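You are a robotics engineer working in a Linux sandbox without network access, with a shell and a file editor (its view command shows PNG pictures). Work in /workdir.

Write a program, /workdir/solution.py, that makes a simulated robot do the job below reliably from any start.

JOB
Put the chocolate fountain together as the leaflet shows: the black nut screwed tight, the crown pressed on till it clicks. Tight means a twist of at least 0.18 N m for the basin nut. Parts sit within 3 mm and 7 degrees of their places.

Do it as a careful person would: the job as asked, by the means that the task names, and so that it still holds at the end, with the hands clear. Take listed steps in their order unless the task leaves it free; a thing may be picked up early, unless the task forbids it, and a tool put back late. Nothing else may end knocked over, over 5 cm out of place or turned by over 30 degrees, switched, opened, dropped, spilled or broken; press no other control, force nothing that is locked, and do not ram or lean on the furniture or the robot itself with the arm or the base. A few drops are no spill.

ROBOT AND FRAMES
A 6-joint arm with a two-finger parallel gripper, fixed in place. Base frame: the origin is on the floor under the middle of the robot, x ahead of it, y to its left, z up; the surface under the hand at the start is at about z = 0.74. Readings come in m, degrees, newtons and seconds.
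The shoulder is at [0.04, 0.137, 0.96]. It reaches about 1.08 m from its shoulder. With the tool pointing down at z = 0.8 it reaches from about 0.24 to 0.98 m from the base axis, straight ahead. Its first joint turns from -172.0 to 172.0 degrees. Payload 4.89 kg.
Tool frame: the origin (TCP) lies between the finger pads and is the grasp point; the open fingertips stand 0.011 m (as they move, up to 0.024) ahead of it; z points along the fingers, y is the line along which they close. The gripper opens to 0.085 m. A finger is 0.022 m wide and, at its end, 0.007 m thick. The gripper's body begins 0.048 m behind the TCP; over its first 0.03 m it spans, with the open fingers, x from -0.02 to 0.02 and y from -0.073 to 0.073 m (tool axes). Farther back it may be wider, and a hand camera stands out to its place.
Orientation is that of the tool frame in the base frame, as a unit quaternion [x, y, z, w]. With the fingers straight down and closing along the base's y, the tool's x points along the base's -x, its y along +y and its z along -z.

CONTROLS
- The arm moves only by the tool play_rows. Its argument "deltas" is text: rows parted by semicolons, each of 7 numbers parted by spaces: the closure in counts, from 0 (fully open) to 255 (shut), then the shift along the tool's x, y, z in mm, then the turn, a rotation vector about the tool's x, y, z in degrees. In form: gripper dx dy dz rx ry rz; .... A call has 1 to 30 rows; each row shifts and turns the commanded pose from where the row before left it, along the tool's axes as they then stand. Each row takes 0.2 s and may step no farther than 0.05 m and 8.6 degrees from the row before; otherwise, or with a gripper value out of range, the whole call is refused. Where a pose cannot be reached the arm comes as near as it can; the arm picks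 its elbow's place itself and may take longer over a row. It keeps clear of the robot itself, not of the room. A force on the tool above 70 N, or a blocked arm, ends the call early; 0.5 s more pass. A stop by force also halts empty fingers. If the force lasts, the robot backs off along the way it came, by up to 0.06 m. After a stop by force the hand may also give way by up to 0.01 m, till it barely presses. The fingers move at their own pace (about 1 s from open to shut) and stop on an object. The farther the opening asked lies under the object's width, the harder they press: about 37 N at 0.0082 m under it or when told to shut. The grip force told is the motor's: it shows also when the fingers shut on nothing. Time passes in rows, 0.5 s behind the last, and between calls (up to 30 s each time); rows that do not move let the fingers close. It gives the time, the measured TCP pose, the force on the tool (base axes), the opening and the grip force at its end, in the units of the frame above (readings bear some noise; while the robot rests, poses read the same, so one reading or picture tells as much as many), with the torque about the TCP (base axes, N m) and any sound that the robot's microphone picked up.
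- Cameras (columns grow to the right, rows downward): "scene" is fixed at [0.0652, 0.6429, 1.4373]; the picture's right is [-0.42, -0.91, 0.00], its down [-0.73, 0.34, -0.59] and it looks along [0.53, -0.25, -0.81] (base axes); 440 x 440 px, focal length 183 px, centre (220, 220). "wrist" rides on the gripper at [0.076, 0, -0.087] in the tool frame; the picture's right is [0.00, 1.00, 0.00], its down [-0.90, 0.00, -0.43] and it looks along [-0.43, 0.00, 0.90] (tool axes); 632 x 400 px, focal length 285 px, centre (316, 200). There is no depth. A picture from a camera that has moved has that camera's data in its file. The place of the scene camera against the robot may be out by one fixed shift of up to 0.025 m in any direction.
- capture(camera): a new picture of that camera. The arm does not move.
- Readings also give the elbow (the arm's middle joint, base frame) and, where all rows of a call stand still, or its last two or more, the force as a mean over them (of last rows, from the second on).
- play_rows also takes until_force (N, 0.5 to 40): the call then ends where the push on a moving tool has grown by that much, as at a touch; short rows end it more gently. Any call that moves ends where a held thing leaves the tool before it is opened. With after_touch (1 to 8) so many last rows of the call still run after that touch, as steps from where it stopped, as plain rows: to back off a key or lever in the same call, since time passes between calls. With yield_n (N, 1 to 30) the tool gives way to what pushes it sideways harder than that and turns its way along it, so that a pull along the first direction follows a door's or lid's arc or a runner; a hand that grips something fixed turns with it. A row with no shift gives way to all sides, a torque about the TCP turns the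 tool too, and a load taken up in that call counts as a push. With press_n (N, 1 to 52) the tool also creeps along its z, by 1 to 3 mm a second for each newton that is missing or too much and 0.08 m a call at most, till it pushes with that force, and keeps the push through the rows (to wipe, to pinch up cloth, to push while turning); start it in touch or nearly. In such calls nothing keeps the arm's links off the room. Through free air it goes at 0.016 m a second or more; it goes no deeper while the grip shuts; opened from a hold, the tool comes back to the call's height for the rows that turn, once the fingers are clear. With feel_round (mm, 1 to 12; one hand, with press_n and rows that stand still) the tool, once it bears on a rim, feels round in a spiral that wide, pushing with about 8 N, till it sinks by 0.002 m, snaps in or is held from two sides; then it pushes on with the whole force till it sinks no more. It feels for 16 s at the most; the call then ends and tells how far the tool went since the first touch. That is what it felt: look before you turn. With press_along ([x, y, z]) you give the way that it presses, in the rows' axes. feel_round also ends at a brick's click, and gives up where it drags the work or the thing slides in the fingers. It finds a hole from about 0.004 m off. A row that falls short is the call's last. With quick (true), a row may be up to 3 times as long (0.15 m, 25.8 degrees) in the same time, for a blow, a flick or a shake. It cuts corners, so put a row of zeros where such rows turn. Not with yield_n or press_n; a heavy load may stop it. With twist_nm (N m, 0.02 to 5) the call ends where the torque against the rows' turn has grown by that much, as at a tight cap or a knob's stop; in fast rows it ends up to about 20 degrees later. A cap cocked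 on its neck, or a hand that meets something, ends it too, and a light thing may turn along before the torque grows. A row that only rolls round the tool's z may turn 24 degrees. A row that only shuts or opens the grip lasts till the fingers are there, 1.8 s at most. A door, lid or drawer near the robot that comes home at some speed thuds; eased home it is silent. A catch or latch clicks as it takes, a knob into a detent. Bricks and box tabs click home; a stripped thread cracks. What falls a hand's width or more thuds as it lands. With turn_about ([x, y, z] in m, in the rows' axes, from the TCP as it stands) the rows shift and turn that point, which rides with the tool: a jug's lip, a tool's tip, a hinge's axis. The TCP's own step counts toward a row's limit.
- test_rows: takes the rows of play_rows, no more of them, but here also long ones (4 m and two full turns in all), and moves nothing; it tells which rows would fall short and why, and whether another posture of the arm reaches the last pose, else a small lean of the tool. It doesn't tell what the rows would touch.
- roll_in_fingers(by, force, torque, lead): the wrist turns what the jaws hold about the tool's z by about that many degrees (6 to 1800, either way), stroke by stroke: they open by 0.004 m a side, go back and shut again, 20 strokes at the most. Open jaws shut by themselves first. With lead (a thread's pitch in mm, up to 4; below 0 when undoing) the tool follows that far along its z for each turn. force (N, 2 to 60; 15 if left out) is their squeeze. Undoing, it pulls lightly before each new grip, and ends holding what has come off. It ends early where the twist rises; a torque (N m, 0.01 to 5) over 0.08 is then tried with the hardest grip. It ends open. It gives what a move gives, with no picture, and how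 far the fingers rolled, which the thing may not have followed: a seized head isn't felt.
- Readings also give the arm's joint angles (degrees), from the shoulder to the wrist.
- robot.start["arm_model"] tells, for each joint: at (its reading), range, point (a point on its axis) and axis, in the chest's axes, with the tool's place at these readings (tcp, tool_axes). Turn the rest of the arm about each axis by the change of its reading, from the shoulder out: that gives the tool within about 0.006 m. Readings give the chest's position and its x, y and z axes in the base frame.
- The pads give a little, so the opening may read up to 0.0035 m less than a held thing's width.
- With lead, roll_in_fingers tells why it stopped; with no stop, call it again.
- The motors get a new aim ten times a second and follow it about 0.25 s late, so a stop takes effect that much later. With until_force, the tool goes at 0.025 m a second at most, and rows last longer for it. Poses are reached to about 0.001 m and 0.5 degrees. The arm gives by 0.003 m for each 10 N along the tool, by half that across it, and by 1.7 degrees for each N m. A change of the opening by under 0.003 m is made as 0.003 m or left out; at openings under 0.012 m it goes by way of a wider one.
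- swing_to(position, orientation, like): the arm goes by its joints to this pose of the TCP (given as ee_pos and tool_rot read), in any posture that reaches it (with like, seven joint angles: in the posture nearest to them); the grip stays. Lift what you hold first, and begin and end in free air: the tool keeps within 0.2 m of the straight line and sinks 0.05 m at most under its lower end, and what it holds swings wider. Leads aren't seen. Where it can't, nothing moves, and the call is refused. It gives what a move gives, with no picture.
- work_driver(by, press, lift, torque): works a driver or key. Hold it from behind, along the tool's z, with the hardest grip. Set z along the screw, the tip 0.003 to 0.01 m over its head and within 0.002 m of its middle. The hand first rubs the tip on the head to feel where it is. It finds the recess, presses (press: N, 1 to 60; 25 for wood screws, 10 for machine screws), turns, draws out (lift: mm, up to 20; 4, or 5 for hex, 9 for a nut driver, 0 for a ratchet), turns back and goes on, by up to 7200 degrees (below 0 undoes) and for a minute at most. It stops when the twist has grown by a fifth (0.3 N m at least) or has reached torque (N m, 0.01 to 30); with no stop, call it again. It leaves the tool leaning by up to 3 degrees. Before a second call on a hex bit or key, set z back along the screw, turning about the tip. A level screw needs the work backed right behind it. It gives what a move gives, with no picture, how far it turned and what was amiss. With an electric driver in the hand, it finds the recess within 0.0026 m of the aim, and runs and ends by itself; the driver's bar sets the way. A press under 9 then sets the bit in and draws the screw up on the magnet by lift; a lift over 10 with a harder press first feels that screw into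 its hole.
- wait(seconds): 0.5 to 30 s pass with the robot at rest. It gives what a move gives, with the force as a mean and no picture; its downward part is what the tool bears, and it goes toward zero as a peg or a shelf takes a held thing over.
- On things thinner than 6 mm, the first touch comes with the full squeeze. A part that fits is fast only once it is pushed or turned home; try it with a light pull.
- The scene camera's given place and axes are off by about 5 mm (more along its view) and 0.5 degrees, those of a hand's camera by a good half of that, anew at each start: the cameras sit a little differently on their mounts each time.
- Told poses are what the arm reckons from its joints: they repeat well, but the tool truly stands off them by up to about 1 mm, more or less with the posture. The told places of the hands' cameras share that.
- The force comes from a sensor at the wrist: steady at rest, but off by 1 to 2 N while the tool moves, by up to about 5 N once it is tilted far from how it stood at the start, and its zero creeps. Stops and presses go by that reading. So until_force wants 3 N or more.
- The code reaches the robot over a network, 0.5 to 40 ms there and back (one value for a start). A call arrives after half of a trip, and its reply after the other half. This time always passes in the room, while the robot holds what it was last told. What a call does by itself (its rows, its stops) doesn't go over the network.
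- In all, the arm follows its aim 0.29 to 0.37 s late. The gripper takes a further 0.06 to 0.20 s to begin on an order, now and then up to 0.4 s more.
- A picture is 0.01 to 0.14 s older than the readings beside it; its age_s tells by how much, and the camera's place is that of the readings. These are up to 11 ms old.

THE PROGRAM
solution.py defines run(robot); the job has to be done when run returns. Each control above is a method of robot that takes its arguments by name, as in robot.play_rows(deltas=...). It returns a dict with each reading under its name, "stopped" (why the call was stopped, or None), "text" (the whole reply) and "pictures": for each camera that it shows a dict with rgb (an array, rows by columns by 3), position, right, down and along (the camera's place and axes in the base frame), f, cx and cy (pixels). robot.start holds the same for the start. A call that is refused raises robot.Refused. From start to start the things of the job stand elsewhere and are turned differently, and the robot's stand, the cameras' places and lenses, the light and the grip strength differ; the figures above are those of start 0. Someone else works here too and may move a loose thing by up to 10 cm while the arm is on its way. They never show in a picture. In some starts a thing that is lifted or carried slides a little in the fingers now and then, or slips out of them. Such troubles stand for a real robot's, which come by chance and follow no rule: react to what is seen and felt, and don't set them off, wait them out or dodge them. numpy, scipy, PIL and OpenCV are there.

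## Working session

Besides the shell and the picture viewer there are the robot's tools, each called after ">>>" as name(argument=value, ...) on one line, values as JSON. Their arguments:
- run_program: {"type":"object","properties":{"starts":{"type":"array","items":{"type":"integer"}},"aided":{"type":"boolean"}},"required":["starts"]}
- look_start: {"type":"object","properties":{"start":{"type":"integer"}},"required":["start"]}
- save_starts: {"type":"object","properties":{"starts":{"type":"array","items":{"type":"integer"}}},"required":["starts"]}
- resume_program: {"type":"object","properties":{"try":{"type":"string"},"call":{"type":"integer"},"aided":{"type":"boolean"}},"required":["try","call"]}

Start 0 reads:
clock: 0.0
ee_pos: [0.5413, 0.2041, 1.107]
tool_rot: [0.0, 1.0, 0.0, 0.0]
force: [0.0, 0.0, 0.0]
ft_torque: [0.0, 0.0, 0.0]
finger_gap: 0.0852
gripper_force: 0.1
joint angles: [8.1, 2.0, 0.0, 93.2, 95.2, 90.0, 8.1]
elbow: [0.0739, 0.0089, 1.385]
chest position: [-0.0001, 0.0001, 0.9599]
chest axes: [[1.0, 0.0, 0.0], [0.0, 1.0, 0.0], [0.0, 0.0, 1.0]]
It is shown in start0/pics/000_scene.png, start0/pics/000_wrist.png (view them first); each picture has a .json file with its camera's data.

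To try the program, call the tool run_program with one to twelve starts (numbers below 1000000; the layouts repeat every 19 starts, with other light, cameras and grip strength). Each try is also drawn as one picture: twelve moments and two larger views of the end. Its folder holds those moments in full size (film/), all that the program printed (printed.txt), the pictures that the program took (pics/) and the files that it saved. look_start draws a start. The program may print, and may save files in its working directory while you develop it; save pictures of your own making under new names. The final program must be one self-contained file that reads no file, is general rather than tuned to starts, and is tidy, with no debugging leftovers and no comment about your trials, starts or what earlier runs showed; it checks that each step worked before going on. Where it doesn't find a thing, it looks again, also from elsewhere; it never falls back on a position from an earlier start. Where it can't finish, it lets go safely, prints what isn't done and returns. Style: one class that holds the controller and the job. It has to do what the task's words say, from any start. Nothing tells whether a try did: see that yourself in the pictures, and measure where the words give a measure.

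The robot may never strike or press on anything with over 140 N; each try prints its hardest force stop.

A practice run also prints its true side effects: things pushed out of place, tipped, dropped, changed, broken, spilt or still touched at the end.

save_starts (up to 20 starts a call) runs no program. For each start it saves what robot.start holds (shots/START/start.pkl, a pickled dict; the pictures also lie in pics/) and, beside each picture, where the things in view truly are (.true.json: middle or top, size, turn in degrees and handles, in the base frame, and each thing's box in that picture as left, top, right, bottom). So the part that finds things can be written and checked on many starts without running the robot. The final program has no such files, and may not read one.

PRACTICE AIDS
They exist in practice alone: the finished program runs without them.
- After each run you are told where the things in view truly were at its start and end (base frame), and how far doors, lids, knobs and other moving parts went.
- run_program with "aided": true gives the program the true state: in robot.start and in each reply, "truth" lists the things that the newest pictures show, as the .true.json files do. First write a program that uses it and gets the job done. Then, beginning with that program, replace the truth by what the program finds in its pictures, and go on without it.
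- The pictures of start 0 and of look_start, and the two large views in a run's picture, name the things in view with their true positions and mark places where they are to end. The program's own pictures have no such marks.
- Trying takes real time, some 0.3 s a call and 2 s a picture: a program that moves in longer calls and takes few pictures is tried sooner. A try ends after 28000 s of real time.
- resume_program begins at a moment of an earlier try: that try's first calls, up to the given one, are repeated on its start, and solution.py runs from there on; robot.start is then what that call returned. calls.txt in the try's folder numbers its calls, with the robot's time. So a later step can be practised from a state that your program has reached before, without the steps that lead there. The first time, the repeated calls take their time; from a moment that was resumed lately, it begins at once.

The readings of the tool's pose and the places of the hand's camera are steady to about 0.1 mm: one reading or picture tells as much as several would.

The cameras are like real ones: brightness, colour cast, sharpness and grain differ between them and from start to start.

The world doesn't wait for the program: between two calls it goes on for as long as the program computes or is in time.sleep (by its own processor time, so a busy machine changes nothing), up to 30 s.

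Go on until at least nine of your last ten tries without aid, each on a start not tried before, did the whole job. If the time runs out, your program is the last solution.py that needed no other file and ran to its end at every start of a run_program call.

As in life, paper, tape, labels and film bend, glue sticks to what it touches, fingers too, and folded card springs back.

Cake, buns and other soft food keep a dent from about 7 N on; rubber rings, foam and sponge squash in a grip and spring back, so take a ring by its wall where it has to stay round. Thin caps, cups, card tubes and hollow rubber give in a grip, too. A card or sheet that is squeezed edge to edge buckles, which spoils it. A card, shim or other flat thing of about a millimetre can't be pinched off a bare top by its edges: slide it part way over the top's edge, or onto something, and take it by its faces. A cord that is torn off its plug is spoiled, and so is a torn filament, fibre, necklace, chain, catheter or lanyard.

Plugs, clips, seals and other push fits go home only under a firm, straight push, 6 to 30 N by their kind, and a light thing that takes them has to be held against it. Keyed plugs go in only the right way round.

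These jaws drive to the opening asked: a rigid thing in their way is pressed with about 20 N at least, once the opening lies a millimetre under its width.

```bash
cd /workdir; ls -laR . | head -50; cat start0/pics/*.json; nproc; free -g; python3 -c "import cv2, scipy, numpy; print(cv2.__version__, scipy.__version__, numpy.__version__)"; python3 --version
```

```text
.:
total 16
drwxr-xr-x  4 agent agent 4096 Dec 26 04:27 .
drwxr-xr-x 22 root  root  4096 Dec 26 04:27 ..
drwxr-xr-x  2 agent agent 4096 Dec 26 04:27 pics
drwxr-xr-x  3 agent agent 4096 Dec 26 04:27 start0

./pics:
total 8
drwxr-xr-x 2 agent agent 4096 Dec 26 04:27 .
drwxr-xr-x 4 agent agent 4096 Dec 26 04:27 ..

./start0:
total 12
drwxr-xr-x 3 agent agent 4096 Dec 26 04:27 .
drwxr-xr-x 4 agent agent 4096 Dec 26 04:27 ..
drwxr-xr-x 2 agent agent 4096 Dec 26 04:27 pics

./start0/pics:
total 652
drwxr-xr-x 2 agent agent   4096 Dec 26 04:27 .
drwxr-xr-x 3 agent agent   4096 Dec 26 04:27 ..
-rw-r--r-- 1 agent agent    199 Jan  1  1970 000_scene.json
-rw-r--r-- 1 agent agent 301554 Jan  1  1970 000_scene.png
-rw-r--r-- 1 agent agent    195 Jan  1  1970 000_wrist.json
-rw-r--r-- 1 agent agent 346217 Jan  1  1970 000_wrist.png
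{"position": [0.0652, 0.6429, 1.4373], "right": [-0.4239, -0.9057, 0.0], "down": [-0.7324, 0.3428, -0.5883], "along": [0.5328, -0.2494, -0.8086], "f": 183.0, "cx": 220.0, "cy": 220.0, "age_s": 0.046}{"position": [0.4654, 0.205, 1.1939], "right": [0.0006, 1.0, 0.0001], "down": [0.9028, -0.0006, 0.4299], "along": [0.4299, -0.0002, -0.9028], "f": 284.7, "cx": 316.0, "cy": 200.0, "age_s": 0.034}2
               total        used        free      shared  buff/cache   available
Mem:               3           0           3           0           0           3
Swap:              0           0           0
4.12.0 1.16.1 2.3.5
Python 3.13.15
```

View /workdir/start0/pics/000_scene.png

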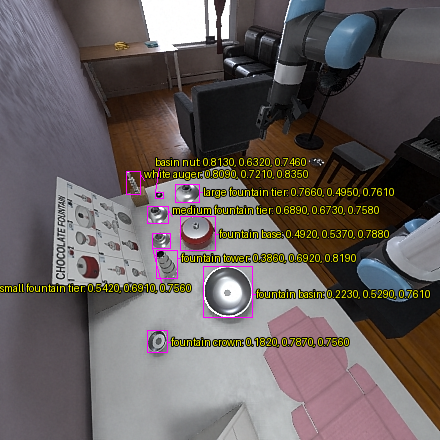

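View /workdir/start0/pics/000_wrist.png

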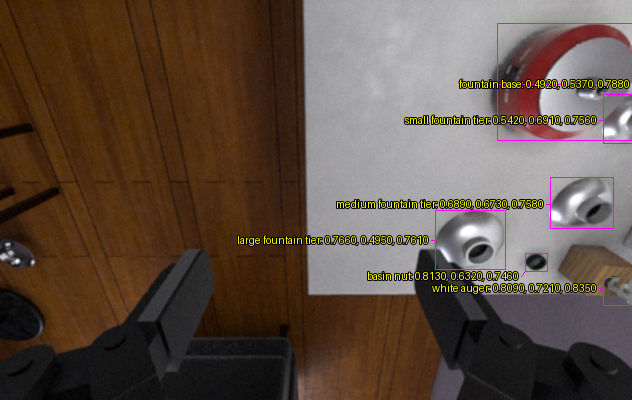

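>>> save_starts(starts=[0,1,2,3,4,5,6,7,8,9,10,11,12,13,14,15,16,17,18])

```text
shots/0: start.pkl, pics/000_scene.true.json, pics/000_wrist.true.json
shots/1: start.pkl, pics/000_scene.true.json, pics/000_wrist.true.json
shots/2: start.pkl, pics/000_scene.true.json, pics/000_wrist.true.json
shots/3: start.pkl, pics/000_scene.true.json, pics/000_wrist.true.json
shots/4: start.pkl, pics/000_scene.true.json, pics/000_wrist.true.json
shots/5: start.pkl, pics/000_scene.true.json, pics/000_wrist.true.json
shots/6: start.pkl, pics/000_scene.true.json, pics/000_wrist.true.json
shots/7: start.pkl, pics/000_scene.true.json, pics/000_wrist.true.json
shots/8: start.pkl, pics/000_scene.true.json, pics/000_wrist.true.json
shots/9: start.pkl, pics/000_scene.true.json, pics/000_wrist.true.json
shots/10: start.pkl, pics/000_scene.true.json, pics/000_wrist.true.json
shots/11: start.pkl, pics/000_scene.true.json, pics/000_wrist.true.json
shots/12: start.pkl, pics/000_scene.true.json, pics/000_wrist.true.json
shots/13: start.pkl, pics/000_scene.true.json, pics/000_wrist.true.json
shots/14: start.pkl, pics/000_scene.true.json, pics/000_wrist.true.json
shots/15: start.pkl, pics/000_scene.true.json, pics/000_wrist.true.json
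shots/16: start.pkl, pics/000_scene.true.json, pics/000_wrist.true.json
shots/17: start.pkl, pics/000_scene.true.json, pics/000_wrist.true.json
shots/18: start.pkl, pics/000_scene.true.json, pics/000_wrist.true.json
```

```bash
cd /workdir; ls -R shots/0; cat shots/0/pics/000_scene.true.json; echo; python3 -c "
import pickle
d=pickle.load(open('shots/0/start.pkl','rb'))
for k,v in d.items():
    if k=='pictures':
        for c,p in v.items(): print(c,{a:(b.shape if a=='rgb' else b) for a,b in p.items()})
    else: print(k,':',v)
"
```

```text
shots/0:
pics
start.pkl

shots/0/pics:
000_scene.json
000_scene.png
000_scene.true.json
000_wrist.json
000_wrist.png
000_wrist.true.json
{"time_s": 0.0, "things": [{"name": "fountain base", "centre": [0.492, 0.537, 0.788], "size": [0.14, 0.146, 0.097], "yaw": -12.0, "tilt": 0, "foot_top_z": [0.74, 0.837], "box": [180, 216, 215, 250]}, {"name": "fountain basin", "centre": [0.223, 0.529, 0.761], "size": [0.168, 0.164, 0.043], "yaw": -45.0, "tilt": 0, "foot_top_z": [0.74, 0.783], "box": [203, 266, 252, 317]}, {"name": "fountain tower", "centre": [0.386, 0.692, 0.819], "size": [0.049, 0.049, 0.158], "yaw": 11.0, "tilt": 0, "foot_top_z": [0.74, 0.898], "box": [156, 250, 177, 278]}, {"name": "white auger", "centre": [0.809, 0.721, 0.835], "size": [0.023, 0.023, 0.178], "yaw": -95.0, "tilt": 0, "foot_top_z": [0.746, 0.924], "box": [126, 171, 140, 194]}, {"name": "large fountain tier", "centre": [0.766, 0.495, 0.761], "size": [0.128, 0.128, 0.042], "yaw": 36.0, "tilt": 0, "foot_top_z": [0.74, 0.782], "box": [175, 184, 199, 202]}, {"name": "medium fountain tier", "centre": [0.689, 0.673, 0.758], "size": [0.1, 0.1, 0.037], "yaw": -81.0, "tilt": 0, "foot_top_z": [0.74, 0.777], "box": [147, 206, 168, 223]}, {"name": "small fountain tier", "centre":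 [0.542, 0.691, 0.756], "size": [0.076, 0.076, 0.033], "yaw": 176.0, "tilt": 0, "foot_top_z": [0.74, 0.773], "box": [152, 233, 170, 248]}, {"name": "basin nut", "centre": [0.813, 0.632, 0.746], "size": [0.034, 0.034, 0.013], "yaw": -145.0, "tilt": 0, "foot_top_z": [0.74, 0.753], "box": [155, 192, 163, 198]}, {"name": "fountain crown", "centre": [0.182, 0.787, 0.756], "size": [0.056, 0.056, 0.032], "yaw": -41.0, "tilt": 0, "foot_top_z": [0.74, 0.772], "box": [147, 330, 167, 352]}]}
stopped : None
text : clock: 0.0
ee_pos: [0.5413, 0.2041, 1.107]
tool_rot: [0.0, 1.0, 0.0, 0.0]
force: [0.0, 0.0, 0.0]
ft_torque: [0.0, 0.0, 0.0]
finger_gap: 0.0852
gripper_force: 0.1
joint angles: [8.1, 2.0, 0.0, 93.2, 95.2, 90.0, 8.1]
elbow: [0.0739, 0.0089, 1.385]
chest position: [-0.0001, 0.0001, 0.9599]
chest axes: [[1.0, 0.0, 0.0], [0.0, 1.0, 0.0], [0.0, 0.0, 1.0]]
clock : 0.0
ee_pos : [0.5413, 0.2041, 1.107]
tool_rot : [0.0, 1.0, 0.0, 0.0]
force : [0.0, 0.0, 0.0]
ft_torque : [0.0, 0.0, 0.0]
finger_gap : 0.0852
gripper_force : 0.1
joint angles : [8.1, 2.0, 0.0, 93.2, 95.2, 90.0, 8.1]
elbow : [0.0739, 0.0089, 1.385]
chest position : [-0.0001, 0.0001, 0.9599]
chest axes : [[1.0, 0.0, 0.0], [0.0, 1.0, 0.0], [0.0, 0.0, 1.0]]
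scene {'position': array([0.0652, 0.6429, 1.4373]), 'right': array([-0.4239, -0.9057,  0.    ]), 'down': array([-0.7324,  0.3428, -0.5883]), 'along': array([ 0.5328, -0.2494, -0.8086]), 'f': 183.0, 'cx': 220.0, 'cy': 220.0, 'age_s': 0.046, 'rgb': (440, 440, 3)}
wrist {'position': array([0.4654, 0.205 , 1.1939]), 'right': array([6.e-04, 1.e+00, 1.e-04]), 'down': array([ 9.028e-01, -6.000e-04,  4.299e-01]), 'along': array([ 4.299e-01, -2.000e-04, -9.028e-01]), 'f': 284.7, 'cx': 316.0, 'cy': 200.0, 'age_s': 0.034, 'rgb': (400, 632, 3)}
arm_model : {'at': [8.13, 2.01, 0.0, 93.21, 95.24, 90.01, 8.13], 'range': [[-170.0, 170.0], [-95.0, 112.0], [0.0, 0.0], [2.0, 164.0], [-66.0, 273.0], [-170.0, 170.0], [-175.0, 175.0]], 'point': [[0.06, 0.0, 0.0], [0.0405, 0.1366, 0.0], [0.0405, 0.1366, 0.0], [0.0738, 0.009, 0.4247], [0.4602, 0.0643, 0.3891], [0.4423, 0.19, 0.3891], [0.5413, 0.2041, 0.2891]], 'axis': [[0.0, 0.0, 1.0], [-0.1415, 0.9899, 0.0], [0.0, 0.0, 0.0], [-0.1415, 0.9899, 0.0], [0.1415, -0.9899, 0.0], [-0.9899, -0.1415, -0.0004], [0.0004, 0.0, -1.0]], 'slides': [False, False, False, False, False, False, False], 'tcp': [0.5413, 0.2041, 0.1471], 'tool_axes': [[-1.0, 0.0, -0.0004], [0.0, 1.0, 0.0], [0.0004, 0.0, -1.0]]}
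```

```bash
cd /workdir; mkdir -p dev; cat > dev/sheet.py <<'E'
import pickle, numpy as np, cv2, json
ims=[];ws=[]
for s in range(19):
    d=pickle.load(open(f'shots/{s}/start.pkl','rb'))
    P=d['pictures']
    a=P['scene']['rgb'].copy(); cv2.putText(a,str(s),(5,25),0,0.8,(255,255,0),2); ims.append(a)
    a=P['wrist']['rgb'].copy(); cv2.putText(a,str(s),(5,25),0,0.8,(255,255,0),2); ws.append(a)
    print(s,d['ee_pos'],d['tool_rot'],d['joint angles'],d['chest position'],P['scene']['position'],P['scene']['along'],P['scene']['f'],P['wrist']['f'],P['scene']['rgb'].shape)
    T={}
    for c in ('scene','wrist'):
        for t in json.load(open(f'shots/{s}/pics/000_{c}.true.json'))['things']: T[t['name']]=t
    for n,t in T.items(): print('    ',n,t['centre'],t['size'],t['yaw'],t['tilt'],t['foot_top_z'])
ims.append(np.zeros_like(ims[0]))
for k in range(2):
    sub=ims[k*10:k*10+10]+[np.zeros_like(ims[0])]*2
    cv2.imwrite(f'dev/scenes{k}.png',np.vstack([np.hstack(sub[i*4:i*4+4]) for i in range(3)])[:,:,::-1])
ws.append(np.zeros_like(ws[0]))
cv2.imwrite('dev/wrists.png',cv2.resize(np.vstack([np.hstack(ws[i*4:i*4+4]) for i in range(5)]),None,fx=0.7,fy=0.7,interpolation=cv2.INTER_AREA)[:,:,::-1])
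E
python3 dev/sheet.py
```

```text
0 [0.5413, 0.2041, 1.107] [0.0, 1.0, 0.0, 0.0] [8.1, 2.0, 0.0, 93.2, 95.2, 90.0, 8.1] [-0.0001, 0.0001, 0.9599] [0.0652 0.6429 1.4373] [ 0.5328 -0.2494 -0.8086] 183.0 284.7 (440, 440, 3)
     fountain base [0.492, 0.537, 0.788] [0.14, 0.146, 0.097] -12.0 0 [0.74, 0.837]
     fountain basin [0.223, 0.529, 0.761] [0.168, 0.164, 0.043] -45.0 0 [0.74, 0.783]
     fountain tower [0.386, 0.692, 0.819] [0.049, 0.049, 0.158] 11.0 0 [0.74, 0.898]
     white auger [0.809, 0.721, 0.835] [0.023, 0.023, 0.178] -95.0 0 [0.746, 0.924]
     large fountain tier [0.766, 0.495, 0.761] [0.128, 0.128, 0.042] 36.0 0 [0.74, 0.782]
     medium fountain tier [0.689, 0.673, 0.758] [0.1, 0.1, 0.037] -81.0 0 [0.74, 0.777]
     small fountain tier [0.542, 0.691, 0.756] [0.076, 0.076, 0.033] 176.0 0 [0.74, 0.773]
     basin nut [0.813, 0.632, 0.746] [0.034, 0.034, 0.013] -145.0 0 [0.74, 0.753]
     fountain crown [0.182, 0.787, 0.756] [0.056, 0.056, 0.032] -41.0 0 [0.74, 0.772]
1 [0.4318, 0.2594, 1.0264] [0.0, 1.0, -0.001, -0.001] [17.7, -5.6, 0.0, 112.5, 106.8, 90.1, 17.7] [0.0, -0.0001, 0.9598] [ 0.4112 -0.4817  1.4441] [ 0.3927  0.642  -0.6585] 219.0 284.7 (440, 440, 3)
     fountain base [0.755, -0.069, 0.788] [0.14, 0.146, 0.097] -123.0 0 [0.74, 0.837]
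     fountain basin [0.676, 0.134, 0.761] [0.168, 0.164, 0.043] 128.0 0 [0.74, 0.783]
     fountain tower [0.828, 0.218, 0.819] [0.049, 0.049, 0.158] -139.0 0 [0.74, 0.898]
     white auger [1.13, -0.069, 0.835] [0.023, 0.023, 0.178] -136.0 0 [0.746, 0.924]
     large fountain tier [0.866, -0.229, 0.761] [0.128, 0.128, 0.042] 15.0 0 [0.74, 0.782]
     medium fountain tier [0.95, -0.023, 0.758] [0.1, 0.1, 0.037] -144.0 0 [0.74, 0.777]
     small fountain tier [0.794, 0.355, 0.756] [0.076, 0.076, 0.033] -144.0 0 [0.74, 0.773]
     basin nut [1.057, -0.129, 0.746] [0.034, 0.034, 0.013] -168.0 0 [0.74, 0.753]
     fountain crown [0.827, 0.062, 0.756] [0.056, 0.056, 0.032] -14.0 0 [0.74, 0.772]Traceback (most recent call last):
  File "/workdir/dev/sheet.py", line 12, in <module>
    for n,t in T.items(): print('    ',n,t['centre'],t['size'],t['yaw'],t['tilt'],t['foot_top_z'])
                                                     ~^^^^^^^^
KeyError: 'size'
```

```bash
cd /workdir; cat shots/1/pics/000_scene.true.json; echo; sed -i "s/print('    ',n,t\['centre'\].*/print('    ',{k:v for k,v in t.items() if k in ('name','centre','yaw') or (k=='tilt' and v) or 'size' not in t}) if 0 else 0/" dev/sheet.py; cat >> dev/sheet.py <<'E'
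E
python3 - <<'E'
import re
s=open('/workdir/dev/sheet.py').read()
s=s.replace("    for n,t in T.items(): print('    ',{k:v for k,v in t.items() if k in ('name','centre','yaw') or (k=='tilt' and v) or 'size' not in t}) if 0 else 0","    print('     ',' | '.join(f\"{n.replace('fountain ','')} {t.get('centre',t)} {t.get('tilt') or ''}\" for n,t in T.items()))")
open('/workdir/dev/sheet.py','w').write(s)
E
python3 dev/sheet.py
```

```text
{"time_s": 0.0, "things": [{"name": "fountain base", "centre": [0.755, -0.069, 0.788], "size": [0.14, 0.146, 0.097], "yaw": -123.0, "tilt": 0, "foot_top_z": [0.74, 0.837], "box": [221, 239, 259, 275]}, {"name": "fountain basin", "centre": [0.676, 0.134, 0.761], "size": [0.168, 0.164, 0.043], "yaw": 128.0, "tilt": 0, "foot_top_z": [0.74, 0.783], "box": [179, 218, 218, 248]}, {"name": "fountain tower", "centre": [0.828, 0.218, 0.819], "size": [0.049, 0.049, 0.158], "yaw": -139.0, "tilt": 0, "foot_top_z": [0.74, 0.898], "box": [213, 188, 223, 219]}, {"name": "white auger", "centre": [1.13, -0.069, 0.835], "size": [0.023, 0.023, 0.178], "yaw": -136.0, "tilt": 0, "foot_top_z": [0.746, 0.924], "box": [306, 195, 317, 219]}, {"name": "large fountain tier", "centre": [0.866, -0.229, 0.761], "size": [0.128, 0.128, 0.042], "yaw": 15.0, "tilt": 0, "foot_top_z": [0.74, 0.782], "box": [271, 264, 306, 294]}, {"name": "medium fountain tier", "centre": [0.95, -0.023, 0.758], "size": [0.1, 0.1, 0.037], "yaw": -144.0, "tilt": 0, "foot_top_z": [0.74, 0.777], "box": [258, 227, 280, 245]}, {"name": "small fountain tier", "centre": [0.794, 0.355, 0.756], "size": [0.076, 0.076, 0.033], "yaw": -144.0, "tilt": 0, "foot_top_z": [0.74, 0.773], "box": [193, 197, 207, 209]}, {"name": "basin nut", "centre": [1.057, -0.129, 0.746], "size": [0.034, 0.034, 0.013], "yaw":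 -168.0, "tilt": 0, "foot_top_z": [0.74, 0.753], "box": [300, 237, 309, 245]}, {"name": "fountain crown", "centre": [0.827, 0.062, 0.756], "size": [0.056, 0.056, 0.032], "yaw": -14.0, "tilt": 0, "foot_top_z": [0.74, 0.772], "box": [230, 226, 243, 238]}, {"name": "pink box lid flap", "centre": [0.389, 0.233, 0.741], "handles": [[0.399, 0.224, 0.741]], "moves": "turns", "axis": [-0.71, -0.71, 0.0], "pivot": [0.374, 0.248, 0.741], "now": 0.0, "shut_open": [90.0, 0.0], "box": [115, 236, 140, 261]}, {"name": "pink box left lid wing", "centre": [0.387, 0.372, 0.741], "handles": [[0.406, 0.374, 0.741]], "moves": "turns", "axis": [0.71, -0.71, 0.0], "pivot": [0.371, 0.36, 0.741], "now": 0.0, "shut_open": [90.0, 0.0], "box": [104, 225, 134, 235]}, {"name": "pink box lid", "centre": [0.316, 0.306, 0.741], "moves": "turns", "axis": [-0.71, -0.71, 0.0], "pivot": [0.259, 0.364, 0.741], "now": 0.0, "shut_open": [90.0, 0.0], "box": [79, 230, 134, 262]}, {"name": "pink box right lid wing", "centre": [0.25, 0.235, 0.741], "handles": [[0.248, 0.216, 0.741]], "moves": "turns", "axis": [-0.71, 0.71, 0.0], "pivot": [0.262, 0.251, 0.741], "now": 0.0, "shut_open": [90.0, 0.0], "box": [79, 255, 112, 270]}, {"name": "pink box back wall", "centre": [0.241, 0.381, 0.741], "moves": "turns", "axis": [-0.71, -0.71, 0.0], "pivot": [0.223, 0.4, 0.741], "now": -0.0, "shut_open": [90.0, 0.0], "box": [68, 227, 103, 256]}, {"name": "pink box left back ear", "centre": [0.316, 0.457, 0.741], "handles": [[0.324, 0.435, 0.741]], "moves": "turns", "axis": [-0.71, -0.71, 0.0], "pivot": [0.296, 0.478, 0.741], "now": 0.0, "shut_open": [90.0, 0.0], "box": [93, 221, 108, 229]}, {"name": "pink box right back ear", "centre": [0.165, 0.306, 0.741], "handles": [[0.183, 0.294, 0.741]], "moves": "turns", "axis": [-0.71, -0.71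, 0.0], "pivot": [0.144, 0.326, 0.741], "now": 0.0, "shut_open": [90.0, 0.0], "box": [58, 254, 78, 265]}]}
0 [0.5413, 0.2041, 1.107] [0.0, 1.0, 0.0, 0.0] [8.1, 2.0, 0.0, 93.2, 95.2, 90.0, 8.1] [-0.0001, 0.0001, 0.9599] [0.0652 0.6429 1.4373] [ 0.5328 -0.2494 -0.8086] 183.0 284.7 (440, 440, 3)
      base [0.492, 0.537, 0.788]  | basin [0.223, 0.529, 0.761]  | tower [0.386, 0.692, 0.819]  | white auger [0.809, 0.721, 0.835]  | large tier [0.766, 0.495, 0.761]  | medium tier [0.689, 0.673, 0.758]  | small tier [0.542, 0.691, 0.756]  | basin nut [0.813, 0.632, 0.746]  | crown [0.182, 0.787, 0.756] 
1 [0.4318, 0.2594, 1.0264] [0.0, 1.0, -0.001, -0.001] [17.7, -5.6, 0.0, 112.5, 106.8, 90.1, 17.7] [0.0, -0.0001, 0.9598] [ 0.4112 -0.4817  1.4441] [ 0.3927  0.642  -0.6585] 219.0 284.7 (440, 440, 3)
      base [0.755, -0.069, 0.788]  | basin [0.676, 0.134, 0.761]  | tower [0.828, 0.218, 0.819]  | white auger [1.13, -0.069, 0.835]  | large tier [0.866, -0.229, 0.761]  | medium tier [0.95, -0.023, 0.758]  | small tier [0.794, 0.355, 0.756]  | basin nut [1.057, -0.129, 0.746]  | crown [0.827, 0.062, 0.756]  | pink box lid flap [0.389, 0.233, 0.741]  | pink box left lid wing [0.387, 0.372, 0.741]  | pink box lid [0.316, 0.306, 0.741]  | pink box right lid wing [0.25, 0.235, 0.741]  | pink box back wall [0.241, 0.381, 0.741]  | pink box left back ear [0.316, 0.457, 0.741]  | pink box right back ear [0.165, 0.306, 0.741] 
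2 [0.5401, 0.1494, 1.0407] [0.0, 1.0, 0.001, -0.001] [1.8, 0.8, 0.0, 104.3, 105.1, 89.9, 1.8] [-0.0, 0.0, 0.9598] [0.3987 0.4934 1.4326] [-0.0449 -0.2291 -0.9724] 173.5 284.7 (440, 440, 3)
      base [0.555, 0.533, 0.788]  | basin [0.342, 0.505, 0.761]  | tower [0.356, 0.662, 0.819]  | white auger [0.806, 0.686, 0.835]  | large tier [0.744, 0.517, 0.761]  | medium tier [0.666, 0.71, 0.758]  | small tier [0.531, 0.711, 0.756]  | basin nut [0.567, 0.391, 0.746]  | crown [0.27, 0.774, 0.756] 
3 [0.0869, 0.489, 1.0182] [0.001, 1.0, 0.0, 0.0] [71.0, -0.1, 0.0, 108.6, 108.6, 90.0, 71.0] [-0.0, -0.0, 0.9601] [0.2278 0.5033 1.4331] [ 0.2712  0.1161 -0.9555] 158.5 284.7 (440, 440, 3)
      base [0.47, 0.525, 0.788]  | basin [0.245, 0.456, 0.761]  | tower [0.238, 0.873, 0.819]  | white auger [0.756, 0.656, 0.835]  | large tier [0.729, 0.49, 0.761]  | medium tier [0.612, 0.667, 0.758]  | small tier [0.448, 0.69, 0.756]  | basin nut [0.584, 0.415, 0.746]  | crown [0.322, 0.669, 0.756]  | pink box lid flap [0.01, 0.39, 0.741]  | pink box left lid wing [-0.089, 0.487, 0.741]  | pink box lid [-0.092, 0.39, 0.741]  | pink box right lid wing [-0.089, 0.293, 0.741]  | pink box right back ear [-0.2, 0.283, 0.741] 
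4 [0.4328, 0.2329, 1.1045] [0.0, 1.0, 0.0, 0.001] [14.2, -9.8, 0.0, 104.5, 94.8, 90.0, 14.2] [0.0, -0.0001, 0.9599] [0.2306 0.6435 1.4372] [ 0.3726 -0.2273 -0.8997] 182.8 284.7 (440, 440, 3)
      base [0.542, 0.44, 0.788]  | basin [0.294, 0.413, 0.761]  | tower [0.318, 0.678, 0.819]  | white auger [0.786, 0.736, 0.835]  | large tier [0.815, 0.591, 0.761]  | medium tier [0.626, 0.631, 0.758]  | small tier [0.458, 0.66, 0.756]  | basin nut [0.685, 0.507, 0.746]  | crown [0.192, 0.725, 0.756] 
5 [-0.168, 0.4664, 1.0946] [0.0, 1.0, 0.0, 0.0] [101.1, 1.7, 0.0, 95.4, 97.1, 90.0, 101.1] [0.0, 0.0, 0.96] [0.3915 0.5038 1.4334] [-0.2955  0.1335 -0.946 ] 147.5 284.7 (440, 440, 3)
      base [0.383, 0.553, 0.788]  | basin [0.134, 0.558, 0.761]  | tower [0.052, 0.796, 0.819]  | white auger [0.592, 0.679, 0.835]  | large tier [0.576, 0.471, 0.761]  | medium tier [0.473, 0.708, 0.758]  | small tier [0.326, 0.717, 0.756]  | basin nut [0.686, 0.726, 0.746]  | crown [0.14, 0.728, 0.756]  | pink box left lid wing [-0.189, 0.487, 0.741]  | pink box lid [-0.192, 0.39, 0.741]  | pink box lid flap [-0.09, 0.39, 0.741]  | pink box left back ear [-0.3, 0.497, 0.741]  | pink box back wall [-0.299, 0.39, 0.741]  | pink box right lid wing [-0.189, 0.293, 0.741]  | pink box right back ear [-0.3, 0.283, 0.741] 
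6 [-0.0745, 0.5269, 1.0927] [0.0, 1.0, 0.0, 0.001] [90.1, 5.2, 0.0, 92.0, 97.1, 90.1, 90.1] [0.0001, 0.0001, 0.9601] [0.0507 0.5049 1.4348] [ 0.0231  0.1717 -0.9849] 196.2 284.7 (440, 440, 3)
      base [0.392, 0.601, 0.788]  | basin [0.176, 0.618, 0.761]  | tower [0.509, 0.591, 0.819]  | white auger [0.724, 0.742, 0.835]  | large tier [0.705, 0.593, 0.761]  | medium tier [0.518, 0.745, 0.758]  | small tier [0.32, 0.747, 0.756]  | basin nut [0.593, 0.446, 0.746]  | crown [0.111, 0.798, 0.756]  | pink box left lid wing [-0.139, 0.537, 0.741]  | pink box lid flap [-0.04, 0.44, 0.741]  | pink box lid [-0.142, 0.44, 0.741]  | pink box left back ear [-0.25, 0.547, 0.741]  | pink box right lid wing [-0.139, 0.343, 0.741]  | pink box back wall [-0.249, 0.44, 0.741]  | pink box right back ear [-0.25, 0.333, 0.741] 
7 [0.1225, 0.5373, 1.1072] [0.0, 1.0, 0.0, 0.0] [69.0, 4.5, 0.0, 90.5, 95.0, 90.0, 69.0] [-0.0001, -0.0001, 0.9601] [0.2226 0.6506 1.4345] [ 0.0921  0.0191 -0.9956] 196.8 284.7 (440, 440, 3)
      base [0.483, 0.542, 0.788]  | basin [0.193, 0.504, 0.761]  | tower [0.183, 0.843, 0.819]  | white auger [0.669, 0.704, 0.835]  | large tier [0.693, 0.566, 0.761]  | medium tier [0.534, 0.713, 0.758]  | small tier [0.206, 0.672, 0.756]  | basin nut [0.566, 0.323, 0.746]  | crown [0.032, 0.628, 0.756]  | pink box lid flap [-0.04, 0.39, 0.741] 
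8 [0.2981, 0.3182, 1.1062] [0.0, 1.0, 0.0, -0.001] [33.5, -16.0, 0.0, 109.0, 92.9, 89.9, 33.4] [-0.0, 0.0001, 0.9599] [0.4026 0.4953 1.4324] [ 0.0914 -0.1652 -0.982 ] 155.9 284.7 (440, 440, 3)
      base [0.405, 0.542, 0.788]  | basin [0.171, 0.453, 0.761]  | tower [0.265, 0.631, 0.819]  | white auger [0.713, 0.678, 0.835]  | large tier [0.672, 0.43, 0.761]  | medium tier [0.584, 0.661, 0.758]  | small tier [0.4, 0.721, 0.756]  | basin nut [0.544, 0.493, 0.746]  | crown [0.11, 0.724, 0.756] 
9 [0.2884, 0.5214, 1.0162] [0.001, 1.0, 0.0, 0.0] [52.7, 10.8, 0.0, 96.9, 107.8, 90.0, 52.8] [0.0002, 0.0, 0.9602] [ 0.4053 -0.4759  1.2886] [ 0.184   0.8451 -0.5019] 203.5 284.7 (440, 440, 3)
      base [0.468, 0.503, 0.788]  | basin [0.221, 0.48, 0.761]  | tower [0.251, 0.655, 0.819]  | white auger [0.695, 0.721, 0.835]  | large tier [0.742, 0.572, 0.761]  | medium tier [0.584, 0.689, 0.758]  | small tier [0.457, 0.726, 0.756]  | basin nut [0.618, 0.511, 0.746]  | crown [0.1, 0.67, 0.756]  | pink box lid flap [0.01, 0.39, 0.741] 
10 [-0.0582, 0.5581, 1.0845] [0.0, 1.0, 0.0, 0.0] [88.4, 8.9, 0.0, 88.9, 97.9, 90.0, 88.4] [0.0, 0.0001, 0.9598] [ 0.4006 -0.6234  1.4526] [ 0.0218  0.9319 -0.362 ] 191.4 284.7 (440, 440, 3)
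      base [0.376, 0.485, 0.788]  | basin [0.152, 0.427, 0.761]  | tower [0.107, 0.695, 0.819]  | large tier [0.636, 0.484, 0.761]  | medium tier [0.474, 0.672, 0.758]  | small tier [0.334, 0.634, 0.756]  | basin nut [0.506, 0.541, 0.746]  | crown [0.23, 0.619, 0.756]  | pink box left lid wing [-0.189, 0.487, 0.741]  | pink box lid flap [-0.09, 0.39, 0.741]  | pink box lid [-0.192, 0.39, 0.741] 
11 [0.2625, 0.3485, 1.0392] [0.0, 1.0, 0.0, -0.001] [40.4, -13.7, 0.0, 117.2, 103.3, 89.9, 40.4] [-0.0, 0.0001, 0.9601] [0.062  0.6406 1.2787] [ 0.4178 -0.3292 -0.8468] 159.8 284.7 (440, 440, 3)
      base [0.442, 0.509, 0.788]  | basin [0.2, 0.492, 0.761]  | tower [0.204, 0.645, 0.819]  | white auger [0.675, 0.712, 0.835]  | large tier [0.692, 0.58, 0.761]  | medium tier [0.518, 0.698, 0.758]  | small tier [0.373, 0.7, 0.756]  | basin nut [0.472, 0.33, 0.746]  | crown [0.123, 0.762, 0.756]  | pink box lid flap [-0.04, 0.39, 0.741] 
12 [0.1731, 0.5252, 1.0908] [0.0, 1.0, 0.0, 0.0] [63.4, 4.3, 0.0, 93.2, 97.5, 90.0, 63.4] [-0.0002, -0.0, 0.9601] [0.3958 0.5021 1.4348] [-0.1494  0.074  -0.986 ] 178.7 284.7 (440, 440, 3)
      base [0.431, 0.565, 0.788]  | basin [0.221, 0.535, 0.761]  | tower [0.258, 0.81, 0.819]  | white auger [0.734, 0.731, 0.835]  | large tier [0.809, 0.578, 0.761]  | medium tier [0.627, 0.69, 0.758]  | small tier [0.487, 0.706, 0.756]  | basin nut [0.534, 0.428, 0.746]  | crown [0.352, 0.722, 0.756]  | pink box lid flap [0.06, 0.44, 0.741]  | pink box left lid wing [-0.039, 0.537, 0.741]  | pink box lid [-0.042, 0.44, 0.741]  | pink box right lid wing [-0.039, 0.343, 0.741] 
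13 [0.1828, 0.5468, 1.0982] [0.0, 1.0, 0.0, 0.0] [63.5, 7.4, 0.0, 88.7, 96.0, 90.0, 63.5] [-0.0, -0.0, 0.96] [0.3938 0.6511 1.4326] [-0.2191  0.0374 -0.975 ] 200.4 284.7 (440, 440, 3)
      base [0.313, 0.567, 0.788]  | basin [0.138, 0.367, 0.761]  | tower [0.028, 0.619, 0.819]  | white auger [0.57, 0.674, 0.835]  | large tier [0.519, 0.469, 0.761]  | medium tier [0.413, 0.716, 0.758]  | small tier [0.255, 0.721, 0.756]  | basin nut [0.284, 0.423, 0.746]  | crown [0.001, 0.788, 0.756] 
14 [0.4322, 0.3773, 1.0348] [0.0, 1.0, 0.0, 0.0] [30.8, 4.8, 0.0, 101.0, 105.8, 90.0, 30.8] [-0.0001, 0.0, 0.96] [0.2247 0.6439 1.4329] [ 0.1653 -0.2137 -0.9628] 192.0 284.7 (440, 440, 3)
      base [0.465, 0.568, 0.788]  | basin [0.241, 0.482, 0.761]  | tower [0.189, 0.801, 0.819]  | white auger [0.793, 0.642, 0.835]  | large tier [0.676, 0.51, 0.761]  | medium tier [0.594, 0.667, 0.758]  | small tier [0.306, 0.665, 0.756]  | basin nut [0.565, 0.43, 0.746]  | crown [0.178, 0.681, 0.756] 
15 [0.2238, 0.5217, 1.0464] [0.0, 1.0, 0.0, 0.0] [58.4, 6.7, 0.0, 97.1, 103.8, 90.0, 58.4] [-0.0001, -0.0002, 0.96] [ 0.4014 -0.4764  1.4444] [ 0.0469  0.8273 -0.5598] 194.9 284.7 (440, 440, 3)
      base [0.334, 0.582, 0.788]  | basin [0.107, 0.524, 0.761]  | tower [0.083, 0.886, 0.819]  | white auger [0.639, 0.805, 0.835]  | large tier [0.608, 0.53, 0.761]  | medium tier [0.501, 0.758, 0.758]  | small tier [0.326, 0.759, 0.756]  | basin nut [0.451, 0.533, 0.746]  | crown [0.196, 0.754, 0.756]  | pink box lid flap [-0.09, 0.44, 0.741] 
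16 [0.3601, 0.4556, 1.0754] [0.0, 1.0, 0.0, 0.0] [42.4, 5.7, 0.0, 93.9, 99.6, 90.0, 42.4] [-0.0001, -0.0, 0.9599] [0.0642 0.5076 1.2768] [ 0.4974  0.2665 -0.8256] 173.1 284.7 (440, 440, 3)
      base [0.395, 0.657, 0.788]  | basin [0.125, 0.629, 0.761]  | tower [0.236, 0.814, 0.819]  | white auger [0.667, 0.784, 0.835]  | large tier [0.571, 0.451, 0.761]  | medium tier [0.561, 0.667, 0.758]  | small tier [0.517, 0.797, 0.756]  | basin nut [0.687, 0.689, 0.746]  | crown [0.066, 0.833, 0.756] 
17 [0.1714, 0.4142, 1.0134] [0.0, 1.0, 0.0, 0.0] [56.8, -8.6, 0.0, 117.2, 108.5, 90.0, 56.8] [-0.0001, -0.0, 0.9601] [0.3994 0.6458 1.4347] [-0.0234 -0.1452 -0.9891] 195.1 284.7 (440, 440, 3)
      base [0.384, 0.444, 0.788]  | basin [0.156, 0.539, 0.761]  | tower [0.264, 0.708, 0.819]  | white auger [0.668, 0.71, 0.835]  | large tier [0.633, 0.577, 0.761]  | medium tier [0.493, 0.663, 0.758]  | small tier [0.351, 0.612, 0.756]  | basin nut [0.571, 0.467, 0.746]  | crown [0.053, 0.776, 0.756]  | pink box lid flap [-0.09, 0.39, 0.741] 
18 [0.391, 0.2814, 1.1108] [0.0, 1.0, 0.0, 0.0] [22.4, -10.5, 0.0, 104.2, 93.6, 90.0, 22.4] [0.0, -0.0, 0.9601] [0.0626 0.6444 1.4379] [ 0.4413 -0.1951 -0.8759] 179.6 284.7 (440, 440, 3)
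      base [0.307, 0.449, 0.788]  | basin [0.065, 0.559, 0.761]  | tower [0.041, 0.72, 0.819]  | white auger [0.62, 0.673, 0.835]  | large tier [0.593, 0.451, 0.761]  | medium tier [0.488, 0.636, 0.758]  | small tier [0.266, 0.668, 0.756]  | basin nut [0.442, 0.477, 0.746]  | crown [0.143, 0.731, 0.756] 
```

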